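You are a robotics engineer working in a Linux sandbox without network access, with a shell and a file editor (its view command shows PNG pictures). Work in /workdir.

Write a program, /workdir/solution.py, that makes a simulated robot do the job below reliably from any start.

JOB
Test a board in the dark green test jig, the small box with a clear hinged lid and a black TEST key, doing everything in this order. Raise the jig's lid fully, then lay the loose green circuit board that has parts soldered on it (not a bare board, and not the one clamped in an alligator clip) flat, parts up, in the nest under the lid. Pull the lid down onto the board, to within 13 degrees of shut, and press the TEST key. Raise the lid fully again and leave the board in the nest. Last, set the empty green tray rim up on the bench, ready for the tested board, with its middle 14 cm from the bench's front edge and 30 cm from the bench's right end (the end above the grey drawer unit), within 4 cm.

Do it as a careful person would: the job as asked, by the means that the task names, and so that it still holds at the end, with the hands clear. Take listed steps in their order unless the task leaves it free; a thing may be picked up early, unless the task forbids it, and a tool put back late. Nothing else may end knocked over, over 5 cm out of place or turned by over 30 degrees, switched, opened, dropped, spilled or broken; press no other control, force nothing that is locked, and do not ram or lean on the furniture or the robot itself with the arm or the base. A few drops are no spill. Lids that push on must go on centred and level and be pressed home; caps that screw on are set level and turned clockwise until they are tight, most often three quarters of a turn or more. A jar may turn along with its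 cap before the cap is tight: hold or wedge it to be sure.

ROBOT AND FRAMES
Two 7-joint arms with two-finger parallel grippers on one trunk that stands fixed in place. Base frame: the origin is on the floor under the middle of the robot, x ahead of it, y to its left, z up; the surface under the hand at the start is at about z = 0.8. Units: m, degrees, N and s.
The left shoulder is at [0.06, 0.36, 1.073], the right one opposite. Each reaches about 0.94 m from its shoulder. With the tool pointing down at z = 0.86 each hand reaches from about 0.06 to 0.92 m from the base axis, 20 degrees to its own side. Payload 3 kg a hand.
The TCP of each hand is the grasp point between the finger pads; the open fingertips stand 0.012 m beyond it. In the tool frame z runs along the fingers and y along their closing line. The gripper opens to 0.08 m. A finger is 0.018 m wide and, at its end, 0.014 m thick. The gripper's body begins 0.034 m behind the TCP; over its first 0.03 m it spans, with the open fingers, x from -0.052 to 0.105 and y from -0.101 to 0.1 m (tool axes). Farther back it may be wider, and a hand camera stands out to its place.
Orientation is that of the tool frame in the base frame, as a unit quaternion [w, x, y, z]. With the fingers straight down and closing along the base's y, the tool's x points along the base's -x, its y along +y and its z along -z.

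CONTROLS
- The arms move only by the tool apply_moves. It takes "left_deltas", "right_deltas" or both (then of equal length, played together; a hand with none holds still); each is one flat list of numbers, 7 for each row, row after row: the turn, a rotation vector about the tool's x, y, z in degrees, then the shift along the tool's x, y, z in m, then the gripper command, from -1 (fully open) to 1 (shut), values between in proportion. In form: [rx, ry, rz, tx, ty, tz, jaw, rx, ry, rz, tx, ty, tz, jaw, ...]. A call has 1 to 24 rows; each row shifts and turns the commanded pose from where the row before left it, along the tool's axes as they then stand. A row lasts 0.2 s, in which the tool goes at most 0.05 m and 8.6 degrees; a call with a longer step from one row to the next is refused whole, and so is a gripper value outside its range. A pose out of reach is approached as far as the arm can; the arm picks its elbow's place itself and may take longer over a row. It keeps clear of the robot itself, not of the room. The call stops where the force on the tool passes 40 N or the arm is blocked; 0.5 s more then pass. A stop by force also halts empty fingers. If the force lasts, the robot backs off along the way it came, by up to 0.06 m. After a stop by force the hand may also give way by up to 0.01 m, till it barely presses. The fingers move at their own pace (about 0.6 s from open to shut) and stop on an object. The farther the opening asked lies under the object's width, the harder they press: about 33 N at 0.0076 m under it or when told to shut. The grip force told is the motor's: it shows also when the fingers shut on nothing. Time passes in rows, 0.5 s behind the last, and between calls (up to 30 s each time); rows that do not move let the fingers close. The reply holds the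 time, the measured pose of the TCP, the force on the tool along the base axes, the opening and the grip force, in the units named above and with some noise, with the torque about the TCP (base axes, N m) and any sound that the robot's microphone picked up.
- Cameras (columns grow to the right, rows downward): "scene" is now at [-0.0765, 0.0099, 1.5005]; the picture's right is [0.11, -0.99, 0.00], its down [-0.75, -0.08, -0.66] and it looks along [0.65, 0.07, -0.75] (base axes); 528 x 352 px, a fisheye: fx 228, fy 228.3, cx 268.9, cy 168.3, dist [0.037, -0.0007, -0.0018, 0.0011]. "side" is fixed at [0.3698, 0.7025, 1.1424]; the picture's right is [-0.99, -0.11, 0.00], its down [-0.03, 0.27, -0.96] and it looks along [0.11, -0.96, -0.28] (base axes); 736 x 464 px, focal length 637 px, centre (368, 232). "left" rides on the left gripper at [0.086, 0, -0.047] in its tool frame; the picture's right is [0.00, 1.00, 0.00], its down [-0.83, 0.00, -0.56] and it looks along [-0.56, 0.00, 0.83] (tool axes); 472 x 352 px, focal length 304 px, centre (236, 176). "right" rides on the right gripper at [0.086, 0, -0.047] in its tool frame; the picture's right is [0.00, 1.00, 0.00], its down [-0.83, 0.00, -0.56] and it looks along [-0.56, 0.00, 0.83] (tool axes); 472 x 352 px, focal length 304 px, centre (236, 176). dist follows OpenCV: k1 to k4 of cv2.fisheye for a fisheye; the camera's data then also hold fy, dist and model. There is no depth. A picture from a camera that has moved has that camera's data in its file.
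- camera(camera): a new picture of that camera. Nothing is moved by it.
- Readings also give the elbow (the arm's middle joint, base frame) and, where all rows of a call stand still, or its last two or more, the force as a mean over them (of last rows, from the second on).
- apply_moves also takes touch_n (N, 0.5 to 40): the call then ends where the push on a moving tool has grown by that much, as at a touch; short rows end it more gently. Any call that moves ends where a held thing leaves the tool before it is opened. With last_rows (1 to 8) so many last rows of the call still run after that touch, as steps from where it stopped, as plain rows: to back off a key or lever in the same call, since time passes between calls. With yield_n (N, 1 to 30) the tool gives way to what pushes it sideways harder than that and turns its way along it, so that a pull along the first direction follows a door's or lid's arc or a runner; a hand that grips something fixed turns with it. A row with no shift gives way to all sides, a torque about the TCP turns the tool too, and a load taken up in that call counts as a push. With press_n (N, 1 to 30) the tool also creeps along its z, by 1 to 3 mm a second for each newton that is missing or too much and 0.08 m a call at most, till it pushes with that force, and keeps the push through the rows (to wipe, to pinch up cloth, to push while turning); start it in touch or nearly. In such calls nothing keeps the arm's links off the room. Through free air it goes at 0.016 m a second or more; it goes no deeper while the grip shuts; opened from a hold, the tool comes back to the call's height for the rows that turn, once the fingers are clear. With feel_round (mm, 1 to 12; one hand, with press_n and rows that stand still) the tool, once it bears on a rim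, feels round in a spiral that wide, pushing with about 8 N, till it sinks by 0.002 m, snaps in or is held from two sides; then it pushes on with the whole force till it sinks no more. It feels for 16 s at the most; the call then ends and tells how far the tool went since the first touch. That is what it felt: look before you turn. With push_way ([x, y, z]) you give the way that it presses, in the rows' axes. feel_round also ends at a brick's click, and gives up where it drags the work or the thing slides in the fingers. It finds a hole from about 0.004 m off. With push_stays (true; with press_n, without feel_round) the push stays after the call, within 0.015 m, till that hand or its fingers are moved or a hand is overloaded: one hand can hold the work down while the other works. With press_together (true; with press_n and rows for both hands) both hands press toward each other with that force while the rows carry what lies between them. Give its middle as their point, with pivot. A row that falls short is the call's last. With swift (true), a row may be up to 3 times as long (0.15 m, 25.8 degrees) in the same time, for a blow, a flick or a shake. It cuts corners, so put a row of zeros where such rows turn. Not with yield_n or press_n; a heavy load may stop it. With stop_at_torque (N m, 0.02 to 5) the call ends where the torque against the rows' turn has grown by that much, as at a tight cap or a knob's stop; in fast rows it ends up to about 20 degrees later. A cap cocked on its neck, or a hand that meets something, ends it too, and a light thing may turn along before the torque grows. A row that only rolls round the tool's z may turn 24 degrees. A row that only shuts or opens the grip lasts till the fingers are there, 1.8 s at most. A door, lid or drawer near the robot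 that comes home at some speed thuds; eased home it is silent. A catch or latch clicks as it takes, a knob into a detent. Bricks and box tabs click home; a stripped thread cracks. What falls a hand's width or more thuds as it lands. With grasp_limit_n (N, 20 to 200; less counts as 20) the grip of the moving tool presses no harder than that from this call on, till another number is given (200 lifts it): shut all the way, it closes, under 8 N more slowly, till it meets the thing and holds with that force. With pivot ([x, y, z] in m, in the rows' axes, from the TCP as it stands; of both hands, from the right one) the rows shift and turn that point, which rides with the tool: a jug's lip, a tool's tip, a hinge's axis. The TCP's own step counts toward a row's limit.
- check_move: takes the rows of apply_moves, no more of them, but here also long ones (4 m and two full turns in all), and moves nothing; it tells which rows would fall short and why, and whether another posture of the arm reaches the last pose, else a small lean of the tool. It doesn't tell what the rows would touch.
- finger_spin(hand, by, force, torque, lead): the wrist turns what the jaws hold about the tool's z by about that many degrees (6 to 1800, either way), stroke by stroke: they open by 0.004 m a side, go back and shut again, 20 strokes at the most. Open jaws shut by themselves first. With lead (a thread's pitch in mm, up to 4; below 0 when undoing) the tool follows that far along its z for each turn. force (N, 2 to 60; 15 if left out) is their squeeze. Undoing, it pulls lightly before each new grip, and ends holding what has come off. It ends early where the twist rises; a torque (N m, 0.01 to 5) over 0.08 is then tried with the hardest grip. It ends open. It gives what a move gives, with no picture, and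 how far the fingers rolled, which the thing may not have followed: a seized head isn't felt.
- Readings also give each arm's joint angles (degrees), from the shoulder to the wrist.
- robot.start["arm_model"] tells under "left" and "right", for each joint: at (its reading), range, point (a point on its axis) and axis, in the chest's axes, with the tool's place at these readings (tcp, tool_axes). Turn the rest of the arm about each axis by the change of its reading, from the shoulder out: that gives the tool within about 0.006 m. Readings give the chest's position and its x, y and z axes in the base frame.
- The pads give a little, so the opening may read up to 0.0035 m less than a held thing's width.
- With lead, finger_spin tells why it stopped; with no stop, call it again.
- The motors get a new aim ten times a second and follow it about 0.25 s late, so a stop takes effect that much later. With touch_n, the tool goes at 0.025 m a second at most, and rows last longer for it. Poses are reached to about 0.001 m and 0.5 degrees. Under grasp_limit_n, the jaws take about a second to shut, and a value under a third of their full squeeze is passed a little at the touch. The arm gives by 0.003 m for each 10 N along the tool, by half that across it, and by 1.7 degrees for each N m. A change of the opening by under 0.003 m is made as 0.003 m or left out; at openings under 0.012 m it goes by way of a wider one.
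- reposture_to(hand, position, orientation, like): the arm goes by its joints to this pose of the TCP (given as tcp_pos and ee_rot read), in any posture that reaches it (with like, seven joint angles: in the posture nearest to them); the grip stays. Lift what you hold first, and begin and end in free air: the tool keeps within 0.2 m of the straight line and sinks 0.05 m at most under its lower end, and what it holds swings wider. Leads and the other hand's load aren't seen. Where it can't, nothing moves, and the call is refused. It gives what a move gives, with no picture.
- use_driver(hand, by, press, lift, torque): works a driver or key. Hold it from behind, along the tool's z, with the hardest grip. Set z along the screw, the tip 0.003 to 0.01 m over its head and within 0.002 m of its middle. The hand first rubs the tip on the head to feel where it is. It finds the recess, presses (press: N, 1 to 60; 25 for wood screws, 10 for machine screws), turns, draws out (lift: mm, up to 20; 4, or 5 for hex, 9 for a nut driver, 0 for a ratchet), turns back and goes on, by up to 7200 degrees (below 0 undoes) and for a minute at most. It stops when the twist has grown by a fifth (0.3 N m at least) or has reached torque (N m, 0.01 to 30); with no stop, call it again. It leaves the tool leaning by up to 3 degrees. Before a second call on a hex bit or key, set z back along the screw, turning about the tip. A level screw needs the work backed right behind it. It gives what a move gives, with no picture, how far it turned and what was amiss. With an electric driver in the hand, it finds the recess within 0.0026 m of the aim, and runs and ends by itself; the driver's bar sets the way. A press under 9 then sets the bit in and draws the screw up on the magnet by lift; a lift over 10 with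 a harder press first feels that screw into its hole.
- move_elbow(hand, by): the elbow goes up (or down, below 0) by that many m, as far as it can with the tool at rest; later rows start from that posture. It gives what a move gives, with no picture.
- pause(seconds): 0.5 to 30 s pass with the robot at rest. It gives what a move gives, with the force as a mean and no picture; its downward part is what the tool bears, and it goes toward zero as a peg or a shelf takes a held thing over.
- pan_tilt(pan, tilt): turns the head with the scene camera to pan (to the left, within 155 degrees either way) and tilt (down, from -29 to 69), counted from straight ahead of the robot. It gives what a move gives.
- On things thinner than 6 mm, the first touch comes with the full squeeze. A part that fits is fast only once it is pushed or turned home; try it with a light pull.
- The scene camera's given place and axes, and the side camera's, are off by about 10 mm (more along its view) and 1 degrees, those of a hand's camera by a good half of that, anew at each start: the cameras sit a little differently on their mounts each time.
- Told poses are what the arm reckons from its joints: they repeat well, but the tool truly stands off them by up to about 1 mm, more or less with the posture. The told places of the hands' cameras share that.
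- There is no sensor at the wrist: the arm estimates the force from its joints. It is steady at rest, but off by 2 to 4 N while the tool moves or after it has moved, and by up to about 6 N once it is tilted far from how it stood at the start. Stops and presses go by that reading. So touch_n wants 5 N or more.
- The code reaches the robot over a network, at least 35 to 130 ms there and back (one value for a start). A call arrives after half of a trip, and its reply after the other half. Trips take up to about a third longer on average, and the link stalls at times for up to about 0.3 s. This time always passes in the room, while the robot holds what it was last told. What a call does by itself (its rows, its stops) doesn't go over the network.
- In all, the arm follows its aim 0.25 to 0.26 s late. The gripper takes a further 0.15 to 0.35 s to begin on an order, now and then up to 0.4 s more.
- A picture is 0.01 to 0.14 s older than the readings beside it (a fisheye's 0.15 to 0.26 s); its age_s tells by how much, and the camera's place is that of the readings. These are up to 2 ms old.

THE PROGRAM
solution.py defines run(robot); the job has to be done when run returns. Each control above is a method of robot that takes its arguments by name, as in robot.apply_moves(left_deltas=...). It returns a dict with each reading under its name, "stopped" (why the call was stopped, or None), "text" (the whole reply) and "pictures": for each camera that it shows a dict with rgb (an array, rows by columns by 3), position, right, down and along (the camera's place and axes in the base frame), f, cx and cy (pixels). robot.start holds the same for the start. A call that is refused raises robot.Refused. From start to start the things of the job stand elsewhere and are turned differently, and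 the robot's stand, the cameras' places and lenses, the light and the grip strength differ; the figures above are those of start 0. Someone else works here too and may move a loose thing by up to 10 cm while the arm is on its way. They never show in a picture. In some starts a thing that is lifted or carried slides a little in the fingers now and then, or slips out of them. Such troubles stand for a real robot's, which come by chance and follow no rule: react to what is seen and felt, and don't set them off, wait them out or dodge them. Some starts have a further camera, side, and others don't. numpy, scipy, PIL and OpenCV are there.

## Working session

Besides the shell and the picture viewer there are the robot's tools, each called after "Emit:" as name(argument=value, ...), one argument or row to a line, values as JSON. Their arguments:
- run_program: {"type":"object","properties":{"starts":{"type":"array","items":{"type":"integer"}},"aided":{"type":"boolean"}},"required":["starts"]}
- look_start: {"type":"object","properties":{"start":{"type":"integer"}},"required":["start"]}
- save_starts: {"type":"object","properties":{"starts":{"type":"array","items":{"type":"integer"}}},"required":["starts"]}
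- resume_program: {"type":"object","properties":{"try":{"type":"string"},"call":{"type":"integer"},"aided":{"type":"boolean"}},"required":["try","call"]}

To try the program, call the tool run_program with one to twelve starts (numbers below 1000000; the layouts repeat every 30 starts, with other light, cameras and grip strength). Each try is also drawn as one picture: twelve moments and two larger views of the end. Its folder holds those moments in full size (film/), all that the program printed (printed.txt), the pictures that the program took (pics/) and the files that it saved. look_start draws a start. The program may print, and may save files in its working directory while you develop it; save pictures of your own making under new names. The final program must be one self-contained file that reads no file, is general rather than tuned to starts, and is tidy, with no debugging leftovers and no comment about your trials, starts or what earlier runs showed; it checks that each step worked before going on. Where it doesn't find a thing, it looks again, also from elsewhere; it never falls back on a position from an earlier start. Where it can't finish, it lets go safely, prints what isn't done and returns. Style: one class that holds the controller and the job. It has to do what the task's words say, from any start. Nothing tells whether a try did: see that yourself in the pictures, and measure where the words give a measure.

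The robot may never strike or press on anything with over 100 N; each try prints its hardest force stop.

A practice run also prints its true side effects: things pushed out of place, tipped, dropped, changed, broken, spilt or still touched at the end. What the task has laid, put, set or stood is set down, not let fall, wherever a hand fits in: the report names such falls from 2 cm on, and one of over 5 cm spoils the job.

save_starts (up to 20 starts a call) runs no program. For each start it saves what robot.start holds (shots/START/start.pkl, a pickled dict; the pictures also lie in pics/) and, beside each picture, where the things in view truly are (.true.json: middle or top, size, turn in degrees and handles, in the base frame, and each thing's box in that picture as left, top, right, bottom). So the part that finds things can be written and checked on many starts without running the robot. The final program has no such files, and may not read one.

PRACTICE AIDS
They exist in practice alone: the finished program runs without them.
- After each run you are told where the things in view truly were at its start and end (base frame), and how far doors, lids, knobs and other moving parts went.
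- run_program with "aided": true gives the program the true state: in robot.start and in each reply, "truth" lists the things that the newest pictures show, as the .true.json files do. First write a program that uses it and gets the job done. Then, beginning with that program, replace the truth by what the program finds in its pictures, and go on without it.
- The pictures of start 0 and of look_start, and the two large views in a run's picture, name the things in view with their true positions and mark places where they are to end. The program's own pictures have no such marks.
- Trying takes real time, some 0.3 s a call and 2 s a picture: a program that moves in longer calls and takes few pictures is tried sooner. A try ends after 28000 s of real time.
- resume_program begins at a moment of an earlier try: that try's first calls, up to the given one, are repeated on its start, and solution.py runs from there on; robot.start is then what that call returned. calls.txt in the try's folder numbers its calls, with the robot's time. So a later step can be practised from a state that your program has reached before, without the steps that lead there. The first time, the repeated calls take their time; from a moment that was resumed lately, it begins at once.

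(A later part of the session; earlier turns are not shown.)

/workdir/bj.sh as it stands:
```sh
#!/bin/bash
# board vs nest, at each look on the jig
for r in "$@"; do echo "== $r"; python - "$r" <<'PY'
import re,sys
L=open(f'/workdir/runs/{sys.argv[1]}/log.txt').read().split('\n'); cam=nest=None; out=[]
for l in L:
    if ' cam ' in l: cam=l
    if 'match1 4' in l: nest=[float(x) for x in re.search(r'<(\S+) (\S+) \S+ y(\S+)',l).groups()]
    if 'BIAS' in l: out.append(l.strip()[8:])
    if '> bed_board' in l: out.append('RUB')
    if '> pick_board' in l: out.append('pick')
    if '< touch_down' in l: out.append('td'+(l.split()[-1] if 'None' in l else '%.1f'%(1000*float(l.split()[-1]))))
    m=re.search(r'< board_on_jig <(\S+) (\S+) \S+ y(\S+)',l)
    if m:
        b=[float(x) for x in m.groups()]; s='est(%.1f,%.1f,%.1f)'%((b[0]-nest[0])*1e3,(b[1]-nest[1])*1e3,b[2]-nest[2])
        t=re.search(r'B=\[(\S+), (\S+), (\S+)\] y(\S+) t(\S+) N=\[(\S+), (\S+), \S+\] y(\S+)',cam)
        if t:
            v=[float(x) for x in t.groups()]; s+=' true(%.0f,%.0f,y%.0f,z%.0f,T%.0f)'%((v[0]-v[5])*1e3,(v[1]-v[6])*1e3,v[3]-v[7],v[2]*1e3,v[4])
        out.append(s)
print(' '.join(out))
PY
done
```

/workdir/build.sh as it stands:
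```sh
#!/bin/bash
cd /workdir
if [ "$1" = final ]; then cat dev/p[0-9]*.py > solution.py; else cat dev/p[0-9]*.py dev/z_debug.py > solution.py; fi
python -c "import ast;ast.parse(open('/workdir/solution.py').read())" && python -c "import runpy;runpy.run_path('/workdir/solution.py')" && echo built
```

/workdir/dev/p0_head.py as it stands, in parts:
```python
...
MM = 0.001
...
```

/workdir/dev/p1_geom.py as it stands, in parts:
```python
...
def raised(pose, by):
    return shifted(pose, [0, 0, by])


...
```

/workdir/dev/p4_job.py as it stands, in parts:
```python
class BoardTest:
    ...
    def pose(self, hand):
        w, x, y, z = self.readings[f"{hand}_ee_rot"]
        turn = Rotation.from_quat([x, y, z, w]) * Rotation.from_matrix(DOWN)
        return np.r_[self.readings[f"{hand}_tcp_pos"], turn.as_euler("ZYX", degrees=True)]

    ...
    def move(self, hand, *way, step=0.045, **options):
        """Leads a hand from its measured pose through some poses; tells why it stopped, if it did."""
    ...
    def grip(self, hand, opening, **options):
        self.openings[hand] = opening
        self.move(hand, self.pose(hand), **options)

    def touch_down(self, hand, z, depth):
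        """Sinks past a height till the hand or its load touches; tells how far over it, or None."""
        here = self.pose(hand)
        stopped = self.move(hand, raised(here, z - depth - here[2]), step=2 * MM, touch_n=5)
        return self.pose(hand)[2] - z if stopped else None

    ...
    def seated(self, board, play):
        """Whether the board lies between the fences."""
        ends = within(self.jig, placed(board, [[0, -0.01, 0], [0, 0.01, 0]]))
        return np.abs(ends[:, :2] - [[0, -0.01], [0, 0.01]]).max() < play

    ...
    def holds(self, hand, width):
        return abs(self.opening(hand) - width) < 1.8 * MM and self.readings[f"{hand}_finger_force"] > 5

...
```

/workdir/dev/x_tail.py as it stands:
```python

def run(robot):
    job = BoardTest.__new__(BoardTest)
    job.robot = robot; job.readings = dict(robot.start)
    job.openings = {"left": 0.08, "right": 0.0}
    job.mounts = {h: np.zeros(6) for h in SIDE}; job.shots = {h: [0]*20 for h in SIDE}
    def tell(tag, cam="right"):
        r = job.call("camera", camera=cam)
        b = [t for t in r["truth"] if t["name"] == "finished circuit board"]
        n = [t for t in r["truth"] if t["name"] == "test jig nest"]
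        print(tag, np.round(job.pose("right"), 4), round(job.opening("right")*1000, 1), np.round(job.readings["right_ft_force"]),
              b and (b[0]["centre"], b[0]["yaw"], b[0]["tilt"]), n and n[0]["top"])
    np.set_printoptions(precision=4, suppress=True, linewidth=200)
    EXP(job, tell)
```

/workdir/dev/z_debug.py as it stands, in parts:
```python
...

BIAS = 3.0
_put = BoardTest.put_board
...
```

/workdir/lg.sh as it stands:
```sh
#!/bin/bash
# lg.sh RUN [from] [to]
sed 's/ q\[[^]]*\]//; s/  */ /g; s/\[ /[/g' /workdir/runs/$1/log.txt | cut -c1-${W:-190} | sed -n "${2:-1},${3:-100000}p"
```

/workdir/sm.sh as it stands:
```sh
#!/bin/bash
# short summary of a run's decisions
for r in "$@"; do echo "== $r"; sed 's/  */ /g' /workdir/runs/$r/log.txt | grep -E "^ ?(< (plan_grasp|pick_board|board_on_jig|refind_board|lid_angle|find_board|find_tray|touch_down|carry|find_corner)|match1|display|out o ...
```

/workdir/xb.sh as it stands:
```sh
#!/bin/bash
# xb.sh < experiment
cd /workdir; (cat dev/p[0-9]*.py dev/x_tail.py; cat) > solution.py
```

Emit:
run_program(
  starts=[18,19,21,22,23,24],
  aided=true,
)

```text
start 18: the program ran to its end; ended at 261 s after 155 calls; force stops 0; side effects: none; picture: runs/020_start18/film.png
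truly, at the start (base frame, m): test jig lid middle [0.695, -0.11, 0.851], turned to -0.0 degrees (shut 0.0, open 100.0); finished circuit board middle [0.69, 0.2, 0.805], turned -90.0 degrees; test jig nest top [0.696, -0.11, 0.841], turned -90.0 degrees; test key middle [0.63, -0.145, 0.822], slid to -0.0 (shut 0.0, open 0.002); green pass tray middle [0.519, -0.013, 0.807], turned 3.0 degrees; workbench middle [0.8, 0.4, 0.4], turned -90.0 degrees; board test jig plug middle [0.685, -0.388, 0.838], turned 180.0 degrees; board test jig cord middle [0.685, -0.265, 0.818]; reflow hot plate plug middle [0.795, -0.388, 0.838], turned 180.0 degrees; alligator clip lever middle [0.726, 0.288, 0.863], turned to -0.1 degrees (shut 0.0, open 22.0); alligator clip middle [0.734, 0.288, 0.86], turned to 0.0 degrees (shut 0.0, open 90.0); board test jig middle [0.685, -0.11, 0.827], turned -90.0 degrees; soldering iron middle [0.677, 0.458, 0.939], turned 4.0 degrees; reflow hot plate middle [0.71, 0.08, 0.836], turned -90.0 degrees; hot plate switch middle [0.642, 0.042, 0.83], turned to -12.0 degrees (shut -12.0, open 12.0); helping hands bar middle [0.756, 0.348, 0.867], turned to 0.0 degrees (shut 0.0, open 35.0)
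truly, at the end (base frame, m): test jig lid middle [0.739, -0.11, 0.887], turned to 98.7 degrees (shut 0.0, open 100.0); finished circuit board middle [0.698, -0.109, 0.843], turned -91.0 degrees; test jig nest top [0.697, -0.11, 0.841], turned -91.0 degrees; test key middle [0.631, -0.144, 0.822], slid to -0.0 (shut 0.0, open 0.002); green pass tray middle [0.486, -0.148, 0.807], turned 3.0 degrees; workbench middle [0.8, 0.4, 0.4], turned -90.0 degrees; soldering iron middle [0.677, 0.458, 0.939], turned 4.0 degrees; iron rest middle [0.707, 0.502, 0.899], turned -90.0 degrees; board test jig plug middle [0.685, -0.388, 0.838], turned 180.0 degrees; solder paste syringe middle [0.7, 0.322, 0.815], turned -90.0 degrees; helping hands bar middle [0.756, 0.348, 0.867], turned to 0.0 degrees (shut 0.0, open 35.0); alligator clip lever middle [0.726, 0.288, 0.863], turned to -0.1 degrees (shut 0.0, open 22.0)
truly, parts that move: test jig lid turns from 0 (shut) to 100 (open) degrees: -0 at the start, -0 to 100 on the way, 98.7 at the end; test key slides from 0 (shut) to 2 (open) mm: -0 at the start, -0 to 1.5 on the way, -0 at the end; alligator clip lever turns from 0 (shut) to 22 (open) degrees: -0.1 at the start, -0.1 to -0.1 on the way, -0.1 at the end; alligator clip turns from 0 (shut) to 90 (open) degrees: 0 at the start, 0 to 0 on the way, 0 at the end; hot plate switch turns from -12 (shut) to 12 (open) degrees: -12 at the start, -12 to -12 on the way, -12 at the end; helping hands bar turns from 0 (shut) to 35 (open) degrees: 0 at the start, 0 to 0 on the way, 0 at the end; alligator clip lever turns from -3 (shut) to 22 (open) degrees: -0.2 at the start, -0.2 to -0.2 on the way, -0.2 at the end; cleaner start key slides from 0 (shut) to 2 (open) mm: -0 at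 the start, -0 to -0 on the way, -0 at the end
The board is tested and lies in the open jig; the tray stands ready.

start 19: the program ran to its end; ended at 268 s after 153 calls; force stops 0; side effects: none; picture: runs/020_start19/film.png
truly, at the start (base frame, m): test jig lid middle [0.645, -0.11, 0.851], turned to -0.0 degrees (shut 0.0, open 100.0); finished circuit board middle [0.64, 0.2, 0.805], turned -90.0 degrees; test jig nest top [0.646, -0.11, 0.841], turned -90.0 degrees; test key middle [0.58, -0.145, 0.822], slid to -0.0 (shut 0.0, open 0.002); green pass tray middle [0.432, -0.028, 0.807], turned -103.0 degrees; workbench middle [0.75, 0.4, 0.4], turned -90.0 degrees; alligator clip lever middle [0.676, 0.288, 0.863], turned to -0.1 degrees (shut 0.0, open 22.0); alligator clip middle [0.684, 0.288, 0.86], turned to 0.0 degrees (shut 0.0, open 90.0); helping hands bar middle [0.706, 0.348, 0.867], turned to 0.0 degrees (shut 0.0, open 35.0); soldering iron middle [0.627, 0.458, 0.939], turned 4.0 degrees; reflow hot plate middle [0.66, 0.08, 0.836], turned -90.0 degrees; alligator clip lever middle [0.657, 0.401, 0.858], turned to -0.2 degrees (shut -3.0, open 22.0); alligator clip middle [0.671, 0.401, 0.855], turned to -0.0 degrees (shut 0.0, open 90.0); solder paste syringe middle [0.65, 0.322, 0.815], turned -90.0 degrees; prototype circuit board middle [0.633, 0.404, 0.851], turned -88.0 degrees; tweezers middle [0.617, 0.335, 0.804], turned -90.0 degrees
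truly, at the end (base frame, m): test jig lid middle [0.691, -0.108, 0.887], turned to 100.0 degrees (shut 0.0, open 100.0); finished circuit board middle [0.648, -0.108, 0.843], turned -88.0 degrees; test jig nest top [0.648, -0.109, 0.841], turned -89.0 degrees; test key middle [0.582, -0.145, 0.822], slid to -0.0 (shut 0.0, open 0.002); green pass tray middle [0.437, -0.149, 0.807], turned -103.0 degrees; workbench middle [0.75, 0.4, 0.4], turned -90.0 degrees; soldering iron middle [0.627, 0.458, 0.939], turned 4.0 degrees; prototype circuit board middle [0.633, 0.404, 0.851], turned -88.0 degrees; iron rest middle [0.657, 0.502, 0.899], turned -90.0 degrees; bare circuit board middle [0.582, 0.397, 0.803], turned 90.0 degrees; board test jig plug middle [0.635, -0.388, 0.838], turned 180.0 degrees; alligator clip middle [0.671, 0.401, 0.855], turned to -0.0 degrees (shut 0.0, open 90.0); syringe plunger middle [0.651, 0.378, 0.817], slid to 0.0 (shut 0.0, open 0.027); tweezers arm middle [0.619, 0.334, 0.807], turned to -0.0 degrees (shut 0.0, open 2.0); helping hands bar middle [0.706, 0.348, 0.867], turned to 0.0 degrees (shut 0.0, open 35.0); solder paste syringe middle [0.65, 0.322, 0.815], turned -90.0 degrees
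truly, parts that move: test jig lid turns from 0 (shut) to 100 (open) degrees: -0 at the start, -0 to 100 on the way, 100 at the end; test key slides from 0 (shut) to 2 (open) mm: -0 at the start, -0 to 1.5 on the way, -0 at the end; alligator clip lever turns from 0 (shut) to 22 (open) degrees: -0.1 at the start, -0.1 to -0.1 on the way, -0.1 at the end; alligator clip turns from 0 (shut) to 90 (open) degrees: 0 at the start, 0 to 0 on the way, 0 at the end; helping hands bar turns from 0 (shut) to 35 (open) degrees: 0 at the start, 0 to 0 on the way, 0 at the end; alligator clip lever turns from -3 (shut) to 22 (open) degrees: -0.2 at the start, -0.2 to -0.2 on the way, -0.2 at the end; alligator clip turns from 0 (shut) to 90 (open) degrees: -0 at the start, -0 to -0 on the way, -0 at the end; alligator clip lever turns from -3 (shut) to 22 (open) degrees: -0.2 at the start, -0.2 to -0.2 on the way, -0.2 at the end
The board is tested and lies in the open jig; the tray stands ready.

start 21: the program ran to its end; ended at 246 s after 144 calls; force stops 0; side effects: none; picture: runs/020_start21/film.png
truly, at the start (base frame, m): test jig lid middle [0.695, -0.11, 0.851], turned to -0.0 degrees (shut 0.0, open 100.0); finished circuit board middle [0.69, 0.2, 0.805], turned -90.0 degrees; test jig nest top [0.696, -0.11, 0.841], turned -90.0 degrees; test key middle [0.63, -0.145, 0.822], slid to -0.0 (shut 0.0, open 0.002); green pass tray middle [0.506, -0.022, 0.807], turned -136.0 degrees; workbench middle [0.8, 0.4, 0.4], turned -90.0 degrees; hot plate switch middle [0.642, 0.042, 0.83], turned to -12.0 degrees (shut -12.0, open 12.0); board test jig plug middle [0.685, -0.388, 0.838], turned -180.0 degrees; reflow hot plate middle [0.71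, 0.08, 0.836], turned -90.0 degrees; antistatic brush middle [0.618, 0.085, 0.808], turned -90.0 degrees; board test jig cord middle [0.685, -0.264, 0.818]; alligator clip lever middle [0.726, 0.288, 0.863], turned to -0.1 degrees (shut 0.0, open 22.0); alligator clip middle [0.734, 0.288, 0.86], turned to 0.0 degrees (shut 0.0, open 90.0); reflow hot plate plug middle [0.795, -0.388, 0.838], turned 180.0 degrees; board test jig middle [0.685, -0.11, 0.827], turned -90.0 degrees; tweezers middle [0.667, 0.335, 0.804], turned -90.0 degrees
truly, at the end (base frame, m): test jig lid middle [0.739, -0.11, 0.887], turned to 99.1 degrees (shut 0.0, open 100.0); finished circuit board middle [0.698, -0.11, 0.843], turned -93.0 degrees; test jig nest top [0.697, -0.11, 0.841], turned -90.0 degrees; test key middle [0.631, -0.145, 0.822], slid to -0.0 (shut 0.0, open 0.002); green pass tray middle [0.484, -0.146, 0.807], turned -136.0 degrees; workbench middle [0.8, 0.4, 0.4], turned -90.0 degrees; soldering iron middle [0.677, 0.459, 0.939], turned 4.0 degrees; prototype circuit board middle [0.683, 0.404, 0.851], turned -88.0 degrees; bare circuit board middle [0.631, 0.397, 0.803], turned 90.0 degrees; iron rest middle [0.707, 0.502, 0.899], turned -90.0 degrees; board test jig plug middle [0.685, -0.388, 0.838], turned -180.0 degrees; alligator clip lever middle [0.707, 0.401, 0.858], turned to -0.2 degrees (shut -3.0, open 22.0); alligator clip middle [0.721, 0.401, 0.855], turned to -0.0 degrees (shut 0.0, open 90.0); tweezers arm middle [0.669, 0.334, 0.807], turned to -0.0 degrees (shut 0.0, open 2.0); syringe plunger middle [0.701, 0.378, 0.817], slid to 0.0 (shut 0.0, open 0.027); tweezers middle [0.667, 0.335, 0.804], turned -90.0 degrees
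truly, parts that move: test jig lid turns from 0 (shut) to 100 (open) degrees: -0 at the start, -0 to 100 on the way, 99.1 at the end; test key slides from 0 (shut) to 2 (open) mm: -0 at the start, -0 to 1.5 on the way, -0 at the end; hot plate switch turns from -12 (shut) to 12 (open) degrees: -12 at the start, -12 to -12 on the way, -12 at the end; alligator clip lever turns from 0 (shut) to 22 (open) degrees: -0.1 at the start, -0.1 to -0.1 on the way, -0.1 at the end; alligator clip turns from 0 (shut) to 90 (open) degrees: 0 at the start, 0 to 0 on the way, -0 at the end; alligator clip lever turns from -3 (shut) to 22 (open) degrees: -0.2 at the start, -0.2 to -0.2 on the way, -0.2 at the end; cleaner start key slides from 0 (shut) to 2 (open) mm: -0 at the start, -0 to -0 on the way, -0 at the end; cleaner lid turns from 0 (shut) to 105 (open) degrees: -0 at the start, -0 to -0 on the way, -0 at the end
The board is tested and lies in the open jig; the tray stands ready.

start 22: the program ran to its end; ended at 239 s after 142 calls; force stops 0; side effects: none; picture: runs/020_start22/film.png
truly, at the start (base frame, m): test jig lid middle [0.645, -0.06, 0.851], turned to -0.0 degrees (shut 0.0, open 100.0); finished circuit board middle [0.64, 0.25, 0.805], turned -90.0 degrees; test jig nest top [0.646, -0.06, 0.841], turned -90.0 degrees; test key middle [0.58, -0.095, 0.822], slid to -0.0 (shut 0.0, open 0.002); green pass tray middle [0.438, 0.068, 0.807], turned -115.0 degrees; workbench middle [0.75, 0.45, 0.4], turned -90.0 degrees; board test jig plug middle [0.635, -0.338, 0.838], turned 180.0 degrees; board test jig cord middle [0.635, -0.215, 0.818]; hot plate switch middle [0.592, 0.092, 0.83], turned to -12.0 degrees (shut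 -12.0, open 12.0); reflow hot plate plug middle [0.745, -0.338, 0.838], turned 180.0 degrees; reflow hot plate middle [0.66, 0.13, 0.836], turned -90.0 degrees; antistatic brush middle [0.568, 0.135, 0.808], turned -90.0 degrees; alligator clip lever middle [0.676, 0.338, 0.863], turned to -0.1 degrees (shut 0.0, open 22.0); alligator clip middle [0.684, 0.338, 0.86], turned to 0.0 degrees (shut 0.0, open 90.0); board test jig middle [0.635, -0.06, 0.827], turned -90.0 degrees; ultrasonic cleaner plug middle [0.855, -0.338, 0.838], turned 180.0 degrees
truly, at the end (base frame, m): test jig lid middle [0.689, -0.061, 0.887], turned to 99.2 degrees (shut 0.0, open 100.0); finished circuit board middle [0.648, -0.06, 0.843], turned -90.0 degrees; test jig nest top [0.647, -0.061, 0.841], turned -90.0 degrees; green pass tray middle [0.436, -0.099, 0.807], turned -115.0 degrees; workbench middle [0.75, 0.45, 0.4], turned -90.0 degrees; soldering iron middle [0.627, 0.508, 0.939], turned 4.0 degrees; prototype circuit board middle [0.633, 0.454, 0.851], turned -88.0 degrees; bare circuit board middle [0.582, 0.447, 0.803], turned 90.0 degrees; iron rest middle [0.657, 0.552, 0.899], turned -90.0 degrees; alligator clip middle [0.671, 0.451, 0.855], turned to -0.0 degrees (shut 0.0, open 90.0); board test jig plug middle [0.635, -0.338, 0.838], turned 180.0 degrees; tweezers arm middle [0.619, 0.384, 0.807], turned to -0.0 degrees (shut 0.0, open 2.0); tweezers middle [0.617, 0.385, 0.804], turned -90.0 degrees; solder paste syringe middle [0.65, 0.372, 0.815], turned -90.0 degrees; helping hands bar middle [0.706, 0.398, 0.867], turned to 0.0 degrees (shut 0.0, open 35.0); helping hands stand middle [0.715, 0.392, 0.833], turned -90.0 degrees
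truly, parts that move: test jig lid turns from 0 (shut) to 100 (open) degrees: -0 at the start, -0 to 100 on the way, 99.2 at the end; test key slides from 0 (shut) to 2 (open) mm: -0 at the start, -0 to 1.5 on the way, -0 at the end; hot plate switch turns from -12 (shut) to 12 (open) degrees: -12 at the start, -12 to -12 on the way, -12 at the end; alligator clip lever turns from 0 (shut) to 22 (open) degrees: -0.1 at the start, -0.1 to -0.1 on the way, -0.1 at the end; alligator clip turns from 0 (shut) to 90 (open) degrees: 0 at the start, 0 to 0 on the way, -0 at the end; tweezers arm turns from 0 (shut) to 2 (open) degrees: -0 at the start, -0 to -0 on the way, -0 at the end; cleaner start key slides from 0 (shut) to 2 (open) mm: -0 at the start, -0 to -0 on the way, -0 at the end; cleaner lid turns from 0 (shut) to 105 (open) degrees: -0 at the start, -0 to -0 on the way, -0 at the end
The board is tested and lies in the open jig; the tray stands ready.

start 23: the program ran to its end; ended at 310 s after 204 calls; force stops 0; side effects: none; picture: runs/020_start23/film.png
truly, at the start (base frame, m): test jig lid middle [0.645, -0.16, 0.851], turned to -0.0 degrees (shut 0.0, open 100.0); finished circuit board middle [0.64, 0.15, 0.805], turned -90.0 degrees; test jig nest top [0.646, -0.16, 0.841], turned -90.0 degrees; test key middle [0.58, -0.195, 0.822], slid to -0.0 (shut 0.0, open 0.002); green pass tray middle [0.435, -0.111, 0.807], turned -123.0 degrees; workbench middle [0.75, 0.35, 0.4], turned -90.0 degrees; board test jig plug middle [0.635, -0.438, 0.838], turned -180.0 degrees; board test jig cord middle [0.635, -0.314, 0.818]; hot plate switch middle [0.592, -0.008, 0.83], turned to -12.0 degrees (shut -12.0, open 12.0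); antistatic brush middle [0.568, 0.035, 0.808], turned -90.0 degrees; reflow hot plate plug middle [0.745, -0.438, 0.838], turned 180.0 degrees; reflow hot plate middle [0.66, 0.03, 0.836], turned -90.0 degrees; alligator clip lever middle [0.676, 0.238, 0.863], turned to -0.1 degrees (shut 0.0, open 22.0); board test jig middle [0.635, -0.16, 0.827], turned -90.0 degrees; alligator clip middle [0.684, 0.238, 0.86], turned to 0.0 degrees (shut 0.0, open 90.0); tweezers middle [0.617, 0.285, 0.804], turned -90.0 degrees
truly, at the end (base frame, m): test jig lid middle [0.69, -0.162, 0.887], turned to 99.4 degrees (shut 0.0, open 100.0); finished circuit board middle [0.648, -0.161, 0.843], turned -91.0 degrees; test jig nest top [0.648, -0.161, 0.841], turned -91.0 degrees; test key middle [0.581, -0.195, 0.822], slid to -0.0 (shut 0.0, open 0.002); green pass tray middle [0.438, -0.198, 0.807], turned -123.0 degrees; workbench middle [0.75, 0.35, 0.4], turned -90.0 degrees; soldering iron middle [0.627, 0.409, 0.939], turned 4.0 degrees; board test jig plug middle [0.635, -0.438, 0.838], turned -180.0 degrees; iron rest middle [0.657, 0.452, 0.899], turned -90.0 degrees; prototype circuit board middle [0.633, 0.354, 0.851], turned -88.0 degrees; bare circuit board middle [0.581, 0.347, 0.803], turned 90.0 degrees; alligator clip lever middle [0.657, 0.351, 0.858], turned to -0.2 degrees (shut -3.0, open 22.0); alligator clip middle [0.671, 0.351, 0.855], turned to -0.0 degrees (shut 0.0, open 90.0); iron cord middle [0.636, 0.686, 0.851]; board test jig cord middle [0.635, -0.315, 0.817]; syringe plunger middle [0.651, 0.328, 0.817], slid to 0.0 (shut 0.0, open 0.027)
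truly, parts that move: test jig lid turns from 0 (shut) to 100 (open) degrees: -0 at the start, -0 to 100 on the way, 99.4 at the end; test key slides from 0 (shut) to 2 (open) mm: -0 at the start, -0 to 1.5 on the way, -0 at the end; hot plate switch turns from -12 (shut) to 12 (open) degrees: -12 at the start, -12 to -12 on the way, -12 at the end; alligator clip lever turns from 0 (shut) to 22 (open) degrees: -0.1 at the start, -0.1 to -0.1 on the way, -0.1 at the end; alligator clip turns from 0 (shut) to 90 (open) degrees: 0 at the start, 0 to 0 on the way, -0 at the end; alligator clip lever turns from -3 (shut) to 22 (open) degrees: -0.2 at the start, -0.2 to -0.2 on the way, -0.2 at the end; cleaner start key slides from 0 (shut) to 2 (open) mm: -0 at the start, -0 to -0 on the way, -0 at the end; cleaner lid turns from 0 (shut) to 105 (open) degrees: -0 at the start, -0 to -0 on the way, -0 at the end
The board is tested and lies in the open jig; the tray stands ready.

start 24: the program ran to its end; ended at 320 s after 196 calls; force stops 0; side effects: none; picture: runs/020_start24/film.png
truly, at the start (base frame, m): test jig lid middle [0.645, -0.06, 0.851], turned to -0.0 degrees (shut 0.0, open 100.0); finished circuit board middle [0.64, 0.25, 0.805], turned -90.0 degrees; test jig nest top [0.646, -0.06, 0.841], turned -90.0 degrees; test key middle [0.58, -0.095, 0.822], slid to -0.0 (shut 0.0, open 0.002); green pass tray middle [0.436, 0.067, 0.807], turned 152.0 degrees; workbench middle [0.75, 0.45, 0.4], turned -90.0 degrees; alligator clip lever middle [0.676, 0.338, 0.863], turned to -0.1 degrees (shut 0.0, open 22.0); alligator clip middle [0.684, 0.338, 0.86], turned to 0.0 degrees (shut 0.0, open 90.0); reflow hot plate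 middle [0.66, 0.13, 0.836], turned -90.0 degrees; board test jig plug middle [0.635, -0.338, 0.838], turned 180.0 degrees; helping hands bar middle [0.706, 0.398, 0.867], turned to 0.0 degrees (shut 0.0, open 35.0); board test jig cord middle [0.635, -0.215, 0.818]; hot plate switch middle [0.592, 0.092, 0.83], turned to -12.0 degrees (shut -12.0, open 12.0); soldering iron middle [0.627, 0.508, 0.939], turned 4.0 degrees; reflow hot plate plug middle [0.745, -0.338, 0.838], turned 180.0 degrees; antistatic brush middle [0.568, 0.135, 0.808], turned -90.0 degrees
truly, at the end (base frame, m): test jig lid middle [0.689, -0.061, 0.887], turned to 99.4 degrees (shut 0.0, open 100.0); finished circuit board middle [0.647, -0.06, 0.843], turned -93.0 degrees; test jig nest top [0.646, -0.06, 0.841], turned -90.0 degrees; test key middle [0.58, -0.095, 0.822], slid to -0.0 (shut 0.0, open 0.002); green pass tray middle [0.435, -0.104, 0.807], turned 153.0 degrees; workbench middle [0.75, 0.45, 0.4], turned -90.0 degrees; soldering iron middle [0.627, 0.508, 0.939], turned 4.0 degrees; prototype circuit board middle [0.633, 0.454, 0.851], turned -88.0 degrees; iron rest middle [0.657, 0.552, 0.899], turned -90.0 degrees; board test jig plug middle [0.635, -0.338, 0.838], turned 180.0 degrees; tweezers arm middle [0.619, 0.384, 0.807], turned to -0.0 degrees (shut 0.0, open 2.0); tweezers middle [0.617, 0.385, 0.804], turned -90.0 degrees; syringe plunger middle [0.651, 0.428, 0.817], slid to 0.0 (shut 0.0, open 0.027); alligator clip lever middle [0.676, 0.338, 0.863], turned to -0.1 degrees (shut 0.0, open 22.0); solder paste syringe middle [0.65, 0.372, 0.815], turned -90.0 degrees; helping hands bar middle [0.706, 0.398, 0.867], turned to 0.0 degrees (shut 0.0, open 35.0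)
truly, parts that move: test jig lid turns from 0 (shut) to 100 (open) degrees: -0 at the start, -0 to 100 on the way, 99.4 at the end; test key slides from 0 (shut) to 2 (open) mm: -0 at the start, -0 to 1.5 on the way, -0 at the end; alligator clip lever turns from 0 (shut) to 22 (open) degrees: -0.1 at the start, -0.1 to -0.1 on the way, -0.1 at the end; alligator clip turns from 0 (shut) to 90 (open) degrees: 0 at the start, 0 to 0 on the way, 0 at the end; helping hands bar turns from 0 (shut) to 35 (open) degrees: 0 at the start, 0 to 0 on the way, 0 at the end; hot plate switch turns from -12 (shut) to 12 (open) degrees: -12 at the start, -12 to -12 on the way, -12 at the end; alligator clip lever turns from -3 (shut) to 22 (open) degrees: -0.2 at the start, -0.2 to -0.2 on the way, -0.2 at the end; cleaner start key slides from 0 (shut) to 2 (open) mm: -0 at the start, -0 to -0 on the way, -0 at the end
The board is tested and lies in the open jig; the tray stands ready.
```

```bash
cd /workdir && ./bj.sh 020_start{18,19,21,22,23,24}; ./sm.sh 020_start23 020_start24 | cut -c1-1300; grep -h "^mounts" runs/020*/log.txt
```

```text
== 020_start18
pick td1.1 td-0.9 pick td1.1 BIAS [2.8 1.2 0. ] 2.5 td0.9 est(2.3,1.2,1.9) true(2,2,y2,z845,T0) RUB td1.7 est(0.6,0.0,0.1) true(1,1,y0,z843,T0) est(0.3,0.2,0.2) true(1,1,y0,z843,T0) td0.2
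== 020_start19
pick td0.3 td0.3 pick td-0.1 BIAS [ 0.3 -3.   0. ] 4.1 td0.5 est(0.9,-7.8,4.3) true(1,-7,y3,z844,T6) RUB td1.3 est(0.0,-4.4,2.0) true(0,-4,y1,z844,T4) RUB td1.6 est(-0.4,0.1,1.6) true(0,1,y1,z843,T0) est(-0.5,0.5,1.2) true(0,1,y1,z843,T0) td-0.1
== 020_start21
pick td-0.3 td0.9 pick td0.2 BIAS [ 2.6 -1.4  0. ] -4.7 td0.2 est(3.1,-6.2,-2.4) true(3,-5,y-4,z845,T6) RUB td2.1 est(0.7,-0.3,-2.7) true(1,0,y-3,z843,T0) est(0.6,-0.4,-2.8) true(1,0,y-3,z843,T0) td-0.3
== 020_start22
pick td0.1 td0.3 pick td0.8 BIAS [-2.8  1.1  0. ] -3.8 td1.3 est(-1.2,0.2,-2.1) true(-1,0,y-3,z844,T6) RUB td1.0 est(0.6,0.5,-0.4) true(1,0,y0,z843,T0) est(0.4,0.0,-0.2) true(1,1,y0,z843,T0) td-0.2
== 020_start23
pick td-0.1 pick td-0.3 pick td-0.5 td0.8 pick td0.7 BIAS [-2.6  1.6  0. ] -3.7 td1.4 est(-2.0,1.5,-3.2) true(-2,2,y-4,z845,T0) RUB td1.4 est(0.1,0.0,0.5) true(0,0,y0,z843,T0) est(-0.1,-0.3,0.9) true(0,0,y0,z843,T0) td0.0
== 020_start24
pick td2.0 td-1.2 pick td-0.7 BIAS [ 2.5 -1.7  0. ] 7.4 td0.7 est(4.8,-5.7,13.0) true(4,-5,y10,z845,T7) pick td0.3 est(4.7,-4.0,12.1) true(5,-3,y10,z845,T7) pick td-0.1 est(5.2,-3.8,12.4) true(5,-3,y10,z845,T7) RUB td1.7 est(2.1,21.0,10.9) true(2,21,y9,z845,T10) pick td-1.8 BIAS [2.6 1.5 0. ] -4.7 td2.7 est(3.6,0.9,-4.4) true(4,1,y-4,z845,T0) RUB td1.3 est(0.4,-0.2,-2.1) true(1,0,y-3,z843,T0) est(0.5,-0.4,-2.0) true(1,0,y-3,z843,T0) td0.2
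== 020_start23
 lid -4|lid 99|m 4 <0.6462 -0.1601 y-0.5 s0.92> d=[0.4 0. ]|BJ None|find_board <0.6426 0.1490 y-0.2 s0.75>|G('edges', 90, 20) left False |RF <0.6406 0.1497 y-0.1 s0.77>|G('edges', 90, 20) left False |td -0.0001|PK <0.6406 0.1497 y-0.2>|#58 t91 apply l 0.6051 0.1413 0.8299 [90 20 0] o18.2/0 F[-1 1 0] STOP the held thing left the tool; the commanded pose |carry stopped in row 5 (left hand): the held thing left the tool; |G('edges', 90, 20) left False |RF <0.6392 0.1505 y-1.3 s0.77>|G('edges', 90, 20) left False |RF <0.6387 0.1506 y-1.1 s0.78>|G('edges', 90, 20) left False |td -0.0003|PK <0.6385 0.1505 y-1.4>|#81 t119 apply l 0.5947 0.1422 0.8292 [89 20 0] o17.6/0 F[-1 -1 0] STOP the held thing left the tool; the commanded pos|carry stopped in row 5 (left hand): the held thing left the tool; |G('edges', 90, 20) left False |RF <0.6254 0.1486 y-3.3 s0.76>|G('edges', 90, 20) left False |RF <0.6249 0.1489 y-3.3 s0.77>|G('edges', 90, 20) left False |td -0.0005|PK <0.6234 0.1488 y-3.1>|td 0.0008|G('socket', 0, -13) right True |RF <0.5294 0.1503 y-0.3 s0.75>|G('socket', 0, -13) right True |td 0.0007|PK <0.5297 0.1508 0.7993 y-0.6>|display BIAS [-2.6 1.6 0. ] -3.7|td 0.0014|m 4 <0.6457 -0.1604 y-0.5 s0.87> d=[0.2 0. ]|BJ <0.6437 -0.1589 y-3.7 s0.67>|RF <0.6437 -0.1589 y-3.7 s0.67>|td 0.0014
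== 020_start24
 lid -4|lid 100|m 4 <0.6447 -0.0598 y-0.4 s0.89> d=[0.5 0. ]|BJ None|find_board <0.6396 0.2494 y-0.4 s0.71>|G('edges', 90, 20) left False |RF <0.6400 0.2494 y-0.1 s0.77>|G('edges', 90, 20) left False |td 0.0020|PK <0.6400 0.2495 y-0.3>|td -0.0012|G('socket', 0, -13) right True |RF <0.4576 0.2213 y1.8 s0.70>|G('socket', 0, -13) right True |td -0.0007|PK <0.4575 0.2212 y1.7>|display BIAS [ 2.5 -1.7 0. ] 7.4|td 0.0007|m 4 <0.6439 -0.0598 y-0.2 s0.85> d=[0.3 0. ]|BJ <0.6487 -0.0655 y12.8 s0.58>|RF <0.6487 -0.0655 y12.8 s0.58>|G('socket', 0, -19) right True |td 0.0003|PK None|m 4 <0.6439 -0.0601 y-0.3 s0.85> d=[0.4 0.1]|BJ <0.6486 -0.0641 y11.8 s0.60>|RF <0.6486 -0.0641 y11.8 s0.60>|G('socket', 0, -19) right True |td -0.0001|PK None|m 4 <0.6439 -0.0601 y-0.4 s0.86> d=[0.4 0.1]|BJ <0.6491 -0.0639 y12.0 s0.62>|RF <0.6491 -0.0639 y12.0 s0.62>|td 0.0017|m 4 <0.6442 -0.0601 y-0.3 s0.85> d=[ 0.5 -0.2]|BJ <0.6463 -0.0391 y10.6 s0.64>|RF <0.6463 -0.0391 y10.6 s0.64>|G('socket', 0, -19) right True |td -0.0018|PK <0.6449 -0.0396 y10.7>|display BIAS [2.6 1.5 0. ] -4.7|td 0.0027|m 4 <0.6438 -0.0602 y-0.2 s0.84> d=[0.2 0. ]|BJ <0.6474 -0.0593 y-4.6 s0.59>|RF <0.6474 -0.0593 y-4.6 s0.59>|td 0.0013|m 4 <0.6438 -0.0600 y-0.2 s0.90> d=[ 0.1 -0. ]|BJ <0.6442 -0.0602 y-2.3 s0.60>|RF <0.6442 -0.0602 y-2.
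mounts {'left': array([-4.6,  1.4, 10.7,  0.2, -0.6,  0. ]), 'right': array([-1.2,  0.1,  6.7,  0.2,  2.1,  6.1])} cpu 24.132396867
mounts {'left': array([-0.2, -8.4,  4.5,  0.9, -2.4, -5.2]), 'right': array([-2.9, -1.8,  5.8,  0.3, -1.2, -2. ])} cpu 23.267974889
mounts {'left': array([ 0.3, -6.4,  4.6,  0.7, -0.1, -0.4]), 'right': array([-0.6, -1.4,  0.9,  0.2, -1.8, -4.8])} cpu 25.092328706
mounts {'left': array([-0.6,  0.3,  3.4,  0.1,  1. ,  2.9]), 'right': array([  3.4,  -6.9,  -5.2,   0.5,  -4. , -11. ])} cpu 24.09233211
mounts {'left': array([-0.6, -6.3, -4. ,  0.4,  0.4,  1.2]), 'right': array([ 0.6, -1.8,  1.9,  0.2,  0.9,  2.2])} cpu 28.836968671
mounts {'left': array([ 1.4,  4. ,  1.4, -0.3,  0. , -0.4]), 'right': array([-0.5,  3.3,  5.9, -0.1,  3. ,  9.1])} cpu 28.481992654
```

```bash
cd /workdir && a=$(grep -n "> bed_board" runs/020_start24/log.txt | sed -n 1p | cut -d: -f1); W=170 ./lg.sh 020_start24 $a $((a+16)) | sed 's/ T=.*//; s/STOP stopped in row \([0-9]*\) (right hand): the force on the tool changed.*/STOP\1/' | grep -v "^ >";  a=$(grep -n "> shed" runs/020_start19/log.txt | sed -n 2p | cut -d: -f1); W=170 ./lg.sh 020_start19 $((a-5)) $((a+10)) | sed 's/ T=.*//; s/STOP stopped in row \([0-9]*\) (right hand): the force on the tool changed.*/STOP\1/' | grep -v "^ >"
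```

```text
 #113 t182 apply r 0.6509 -0.0764 0.8874 [-1 -19 -7] o0.0/15 F[-1 -1 0] 
 #114 t184 apply r 0.6513 -0.0765 0.8647 [0 -19 -8] o0.0/15 F[-1 1 1] 
 #115 t185 apply r 0.6517 -0.0767 0.8597 [0 -19 -8] o0.0/15 F[-2 0 2] {'touch_n': 5} STOP6
 < touch_down 0.0017
 #116 t189 apply r 0.6477 -0.0742 0.8586 [-1 -19 -8] o0.0/15 F[0 -2 2] 
 #117 t191 apply r 0.6462 -0.0732 0.8873 [-1 -19 -8] o0.0/15 F[-1 0 -2] 
 #118 t193 apply r 0.6612 -0.0593 0.9742 [0 13 0] o80.0/0 F[-2 1 0] 
 #119 cam right i=23 B=[0.648, -0.039, 0.845] y-81.0 t10 N=[0.646, -0.06, 0.841] y-90.0 t L=99.6
 < inspect_jig view
 match1 4 <0.6442 -0.0601 0.8390 y-0.3 s0.85> d=[0.5 -0.2]
 < board_on_jig <0.6463 -0.0391 0.8400 y10.6 s0.64>
 < refind_board <0.6463 -0.0391 0.8400 y10.6 s0.64>
 #78 t136 apply r 0.6417 -0.0978 0.8612 [4 -13 0] o6.5/19 F[0 -1 0] 
 #79 t136 apply r 0.6409 -0.0986 0.8611 [4 -13 0] o6.5/19 F[1 -2 0] 
 #80 t138 apply r 0.6411 -0.0982 0.8572 [4 -13 0] o6.5/19 F[0 -1 1] {'touch_n': 5} STOP5
 < touch_down 0.0005
 #81 t139 apply r 0.6410 -0.0985 0.8583 [4 -13 0] o6.5/19 F[1 -1 0] 
 #82 t140 apply r 0.6410 -0.0985 0.8584 [4 -13 0] o15.3/0 F[1 -1 0] 
 #83 t141 apply r 0.6411 -0.0984 0.8664 [4 -13 0] o15.3/0 F[-1 0 0] 
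 #84 t143 apply r 0.6411 -0.0984 0.8664 [4 -13 0] o0.0/22 F[-1 0 0] 
 #85 t144 apply r 0.6411 -0.0984 0.8665 [4 -13 0] o15.1/0 F[-1 0 0] {'grasp_limit_n': 200} 
 #86 t145 apply r 0.6411 -0.0985 0.8968 [4 -13 0] o15.1/0 F[1 0 0] 
 < put_board <0.6456 -0.1123 0.8000 y3.6>
```

```bash
cd /workdir && ./xb.sh <<'EOF'
def EXP(job, tell):
    job.openings["right"] = 0
    tell("after circle")
    job.move("right", raised(job.pose("right"), 0.004), step=0.002); tell("up4")
    job.move("right", raised(job.pose("right"), 0.018), step=0.01); tell("up22")
    for o in (15, 30, 50):
        job.grip("right", o*MM); tell(f"open {o}")
EOF
```

```text
(no output)
```

Emit:
resume_program(
  try="020_start24",
  call=116,
  aided=true,
)

```text
start 24: the program ran to its end; ended at 195 s after 11 calls; force stops 0; side effects: none; picture: runs/021_start24/film.png
truly, at the start (base frame, m): test jig lid middle [0.645, -0.06, 0.851], turned to -0.0 degrees (shut 0.0, open 100.0); finished circuit board middle [0.64, 0.25, 0.805], turned -90.0 degrees; test jig nest top [0.646, -0.06, 0.841], turned -90.0 degrees; test key middle [0.58, -0.095, 0.822], slid to -0.0 (shut 0.0, open 0.002); green pass tray middle [0.436, 0.067, 0.807], turned 152.0 degrees; workbench middle [0.75, 0.45, 0.4], turned -90.0 degrees; alligator clip lever middle [0.676, 0.338, 0.863], turned to -0.1 degrees (shut 0.0, open 22.0); alligator clip middle [0.684, 0.338, 0.86], turned to 0.0 degrees (shut 0.0, open 90.0); reflow hot plate middle [0.66, 0.13, 0.836], turned -90.0 degrees; board test jig plug middle [0.635, -0.338, 0.838], turned 180.0 degrees; helping hands bar middle [0.706, 0.398, 0.867], turned to 0.0 degrees (shut 0.0, open 35.0); board test jig cord middle [0.635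, -0.215, 0.818]; hot plate switch middle [0.592, 0.092, 0.83], turned to -12.0 degrees (shut -12.0, open 12.0); soldering iron middle [0.627, 0.508, 0.939], turned 4.0 degrees; reflow hot plate plug middle [0.745, -0.338, 0.838], turned 180.0 degrees; antistatic brush middle [0.568, 0.135, 0.808], turned -90.0 degrees
truly, at the end (base frame, m): test jig lid middle [0.689, -0.06, 0.887], turned to 99.6 degrees (shut 0.0, open 100.0); finished circuit board middle [0.648, -0.064, 0.845], turned -80.0 degrees; test jig nest top [0.646, -0.06, 0.841], turned -90.0 degrees; test key middle [0.58, -0.095, 0.822], slid to -0.0 (shut 0.0, open 0.002); green pass tray middle [0.436, 0.067, 0.807], turned 152.0 degrees; workbench middle [0.75, 0.45, 0.4], turned -90.0 degrees; board test jig middle [0.635, -0.06, 0.827], turned -90.0 degrees; reflow hot plate cord middle [0.75, -0.097, 0.81]; board test jig cord middle [0.635, -0.215, 0.818]; hot plate switch middle [0.592, 0.092, 0.83], turned to -12.0 degrees (shut -12.0, open 12.0); reflow hot plate middle [0.66, 0.13, 0.836], turned -90.0 degrees; antistatic brush middle [0.568, 0.135, 0.808], turned -90.0 degrees; cleaner start key middle [0.825, 0.055, 0.822], slid to -0.0 (shut 0.0, open 0.002); ultrasonic cleaner cord middle [0.873, -0.144, 0.812]; soldering iron middle [0.627, 0.508, 0.939], turned 4.0 degrees; board test jig plug middle [0.635, -0.338, 0.838], turned 180.0 degrees
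truly, parts that move: test jig lid turns from 0 (shut) to 100 (open) degrees: -0 at the start, -0 to 100 on the way, 99.6 at the end; test key slides from 0 (shut) to 2 (open) mm: -0 at the start, -0 to -0 on the way, -0 at the end; alligator clip lever turns from 0 (shut) to 22 (open) degrees: -0.1 at the start, -0.1 to -0.1 on the way, -0.1 at the end; alligator clip turns from 0 (shut) to 90 (open) degrees: 0 at the start, 0 to 0 on the way, 0 at the end; helping hands bar turns from 0 (shut) to 35 (open) degrees: 0 at the start, 0 to 0 on the way, 0 at the end; hot plate switch turns from -12 (shut) to 12 (open) degrees: -12 at the start, -12 to -12 on the way, -12 at the end; alligator clip lever turns from -3 (shut) to 22 (open) degrees: -0.2 at the start, -0.2 to -0.2 on the way, -0.2 at the end; cleaner start key slides from 0 (shut) to 2 (open) mm: -0 at the start, -0 to -0 on the way, -0 at the end
after circle [  0.6477  -0.0739   0.8585  -0.505  -18.8455  -8.1702] 0.0 [ 0. -2.  2.] ([0.65, -0.063, 0.845], -79.0, 7) [0.646, -0.06, 0.841]
up4 [  0.6462  -0.0732   0.8613  -0.3661 -18.8365  -8.3091] 0.0 [-2. -0. -1.] ([0.648, -0.064, 0.845], -80.0, 7) [0.646, -0.06, 0.841]
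up22 [  0.6463  -0.0727   0.8794  -0.505  -18.8455  -8.1702] 0.0 [-2.  1. -2.] ([0.648, -0.064, 0.845], -80.0, 7) [0.646, -0.06, 0.841]
open 15 [  0.6462  -0.0722   0.8796  -0.4966 -18.9582  -8.1711] 14.8 [-2.  1. -2.] ([0.648, -0.064, 0.845], -80.0, 7) [0.646, -0.06, 0.841]
open 30 [  0.6462  -0.0722   0.8796  -0.4966 -18.9582  -8.1711] 30.0 [-2.  1. -2.] ([0.648, -0.064, 0.845], -80.0, 7) [0.646, -0.06, 0.841]
open 50 [  0.6462  -0.0722   0.8796  -0.4966 -18.9582  -8.1711] 49.9 [-2.  1. -2.] ([0.648, -0.064, 0.845], -80.0, 7) [0.646, -0.06, 0.841]
```

```bash
cd /workdir && python - <<'EOF'
from dev.ed import sub
sub(4,
('step=2 * MM, touch_n=5)\n        return','step=MM, touch_n=5)\n        return'),
('''        low = raised(self.pose(hand), MM)
        for _ in range(4):
            self.move(hand, low, step=3 * MM)
            self.grip(hand, grasp.opening)
            self.move(hand, raised(low, 9 * MM), step=5 * MM)
            self.grip(hand, grasp.squeeze)
            if not self.holds(hand, grasp.width):
                break
''','''        low = self.pose(hand)
        for _ in range(4):
            self.grip(hand, grasp.opening)
            self.move(hand, raised(low, 9 * MM), step=2 * MM)
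            self.grip(hand, grasp.squeeze)
            if not self.holds(hand, grasp.width):
                break
            self.move(hand, raised(low, MM), step=3 * MM)
'''),
('self.touch_down(hand, pose[2], 0.05 if stopped else 6 * MM)','self.touch_down(hand, pose[2], 0.05 if stopped else -MM)'),
('''            self.move("right", pressed, middle, *circle, middle, step=2 * MM)
''','''            self.move("right", pressed, middle, *circle, middle, raised(middle, 6 * MM), step=2 * MM)
'''),
('if rubs and self.seated(board, (1.1 + 0.2 * rubs) * MM):','if self.seated(board, SEATED[rubs] * MM):'),
('self.seated(board, 1.9 * MM)','self.seated(board, SEATED[-1] * MM + 0.2 * MM)'))
sub(0,('''SEAT = np.array([0, 0, 2]) * MM
''','''SEAT = np.array([0, 0, 2]) * MM
SEATED = (0.55, 1.3, 1.5, 1.7)  # mm off the nest's middle, by how often the board was bedded in
'''))
EOF
sed -i 's/^BIAS = 3.0/BIAS = 0/' dev/z_debug.py; ./build.sh
```

```text
built
```

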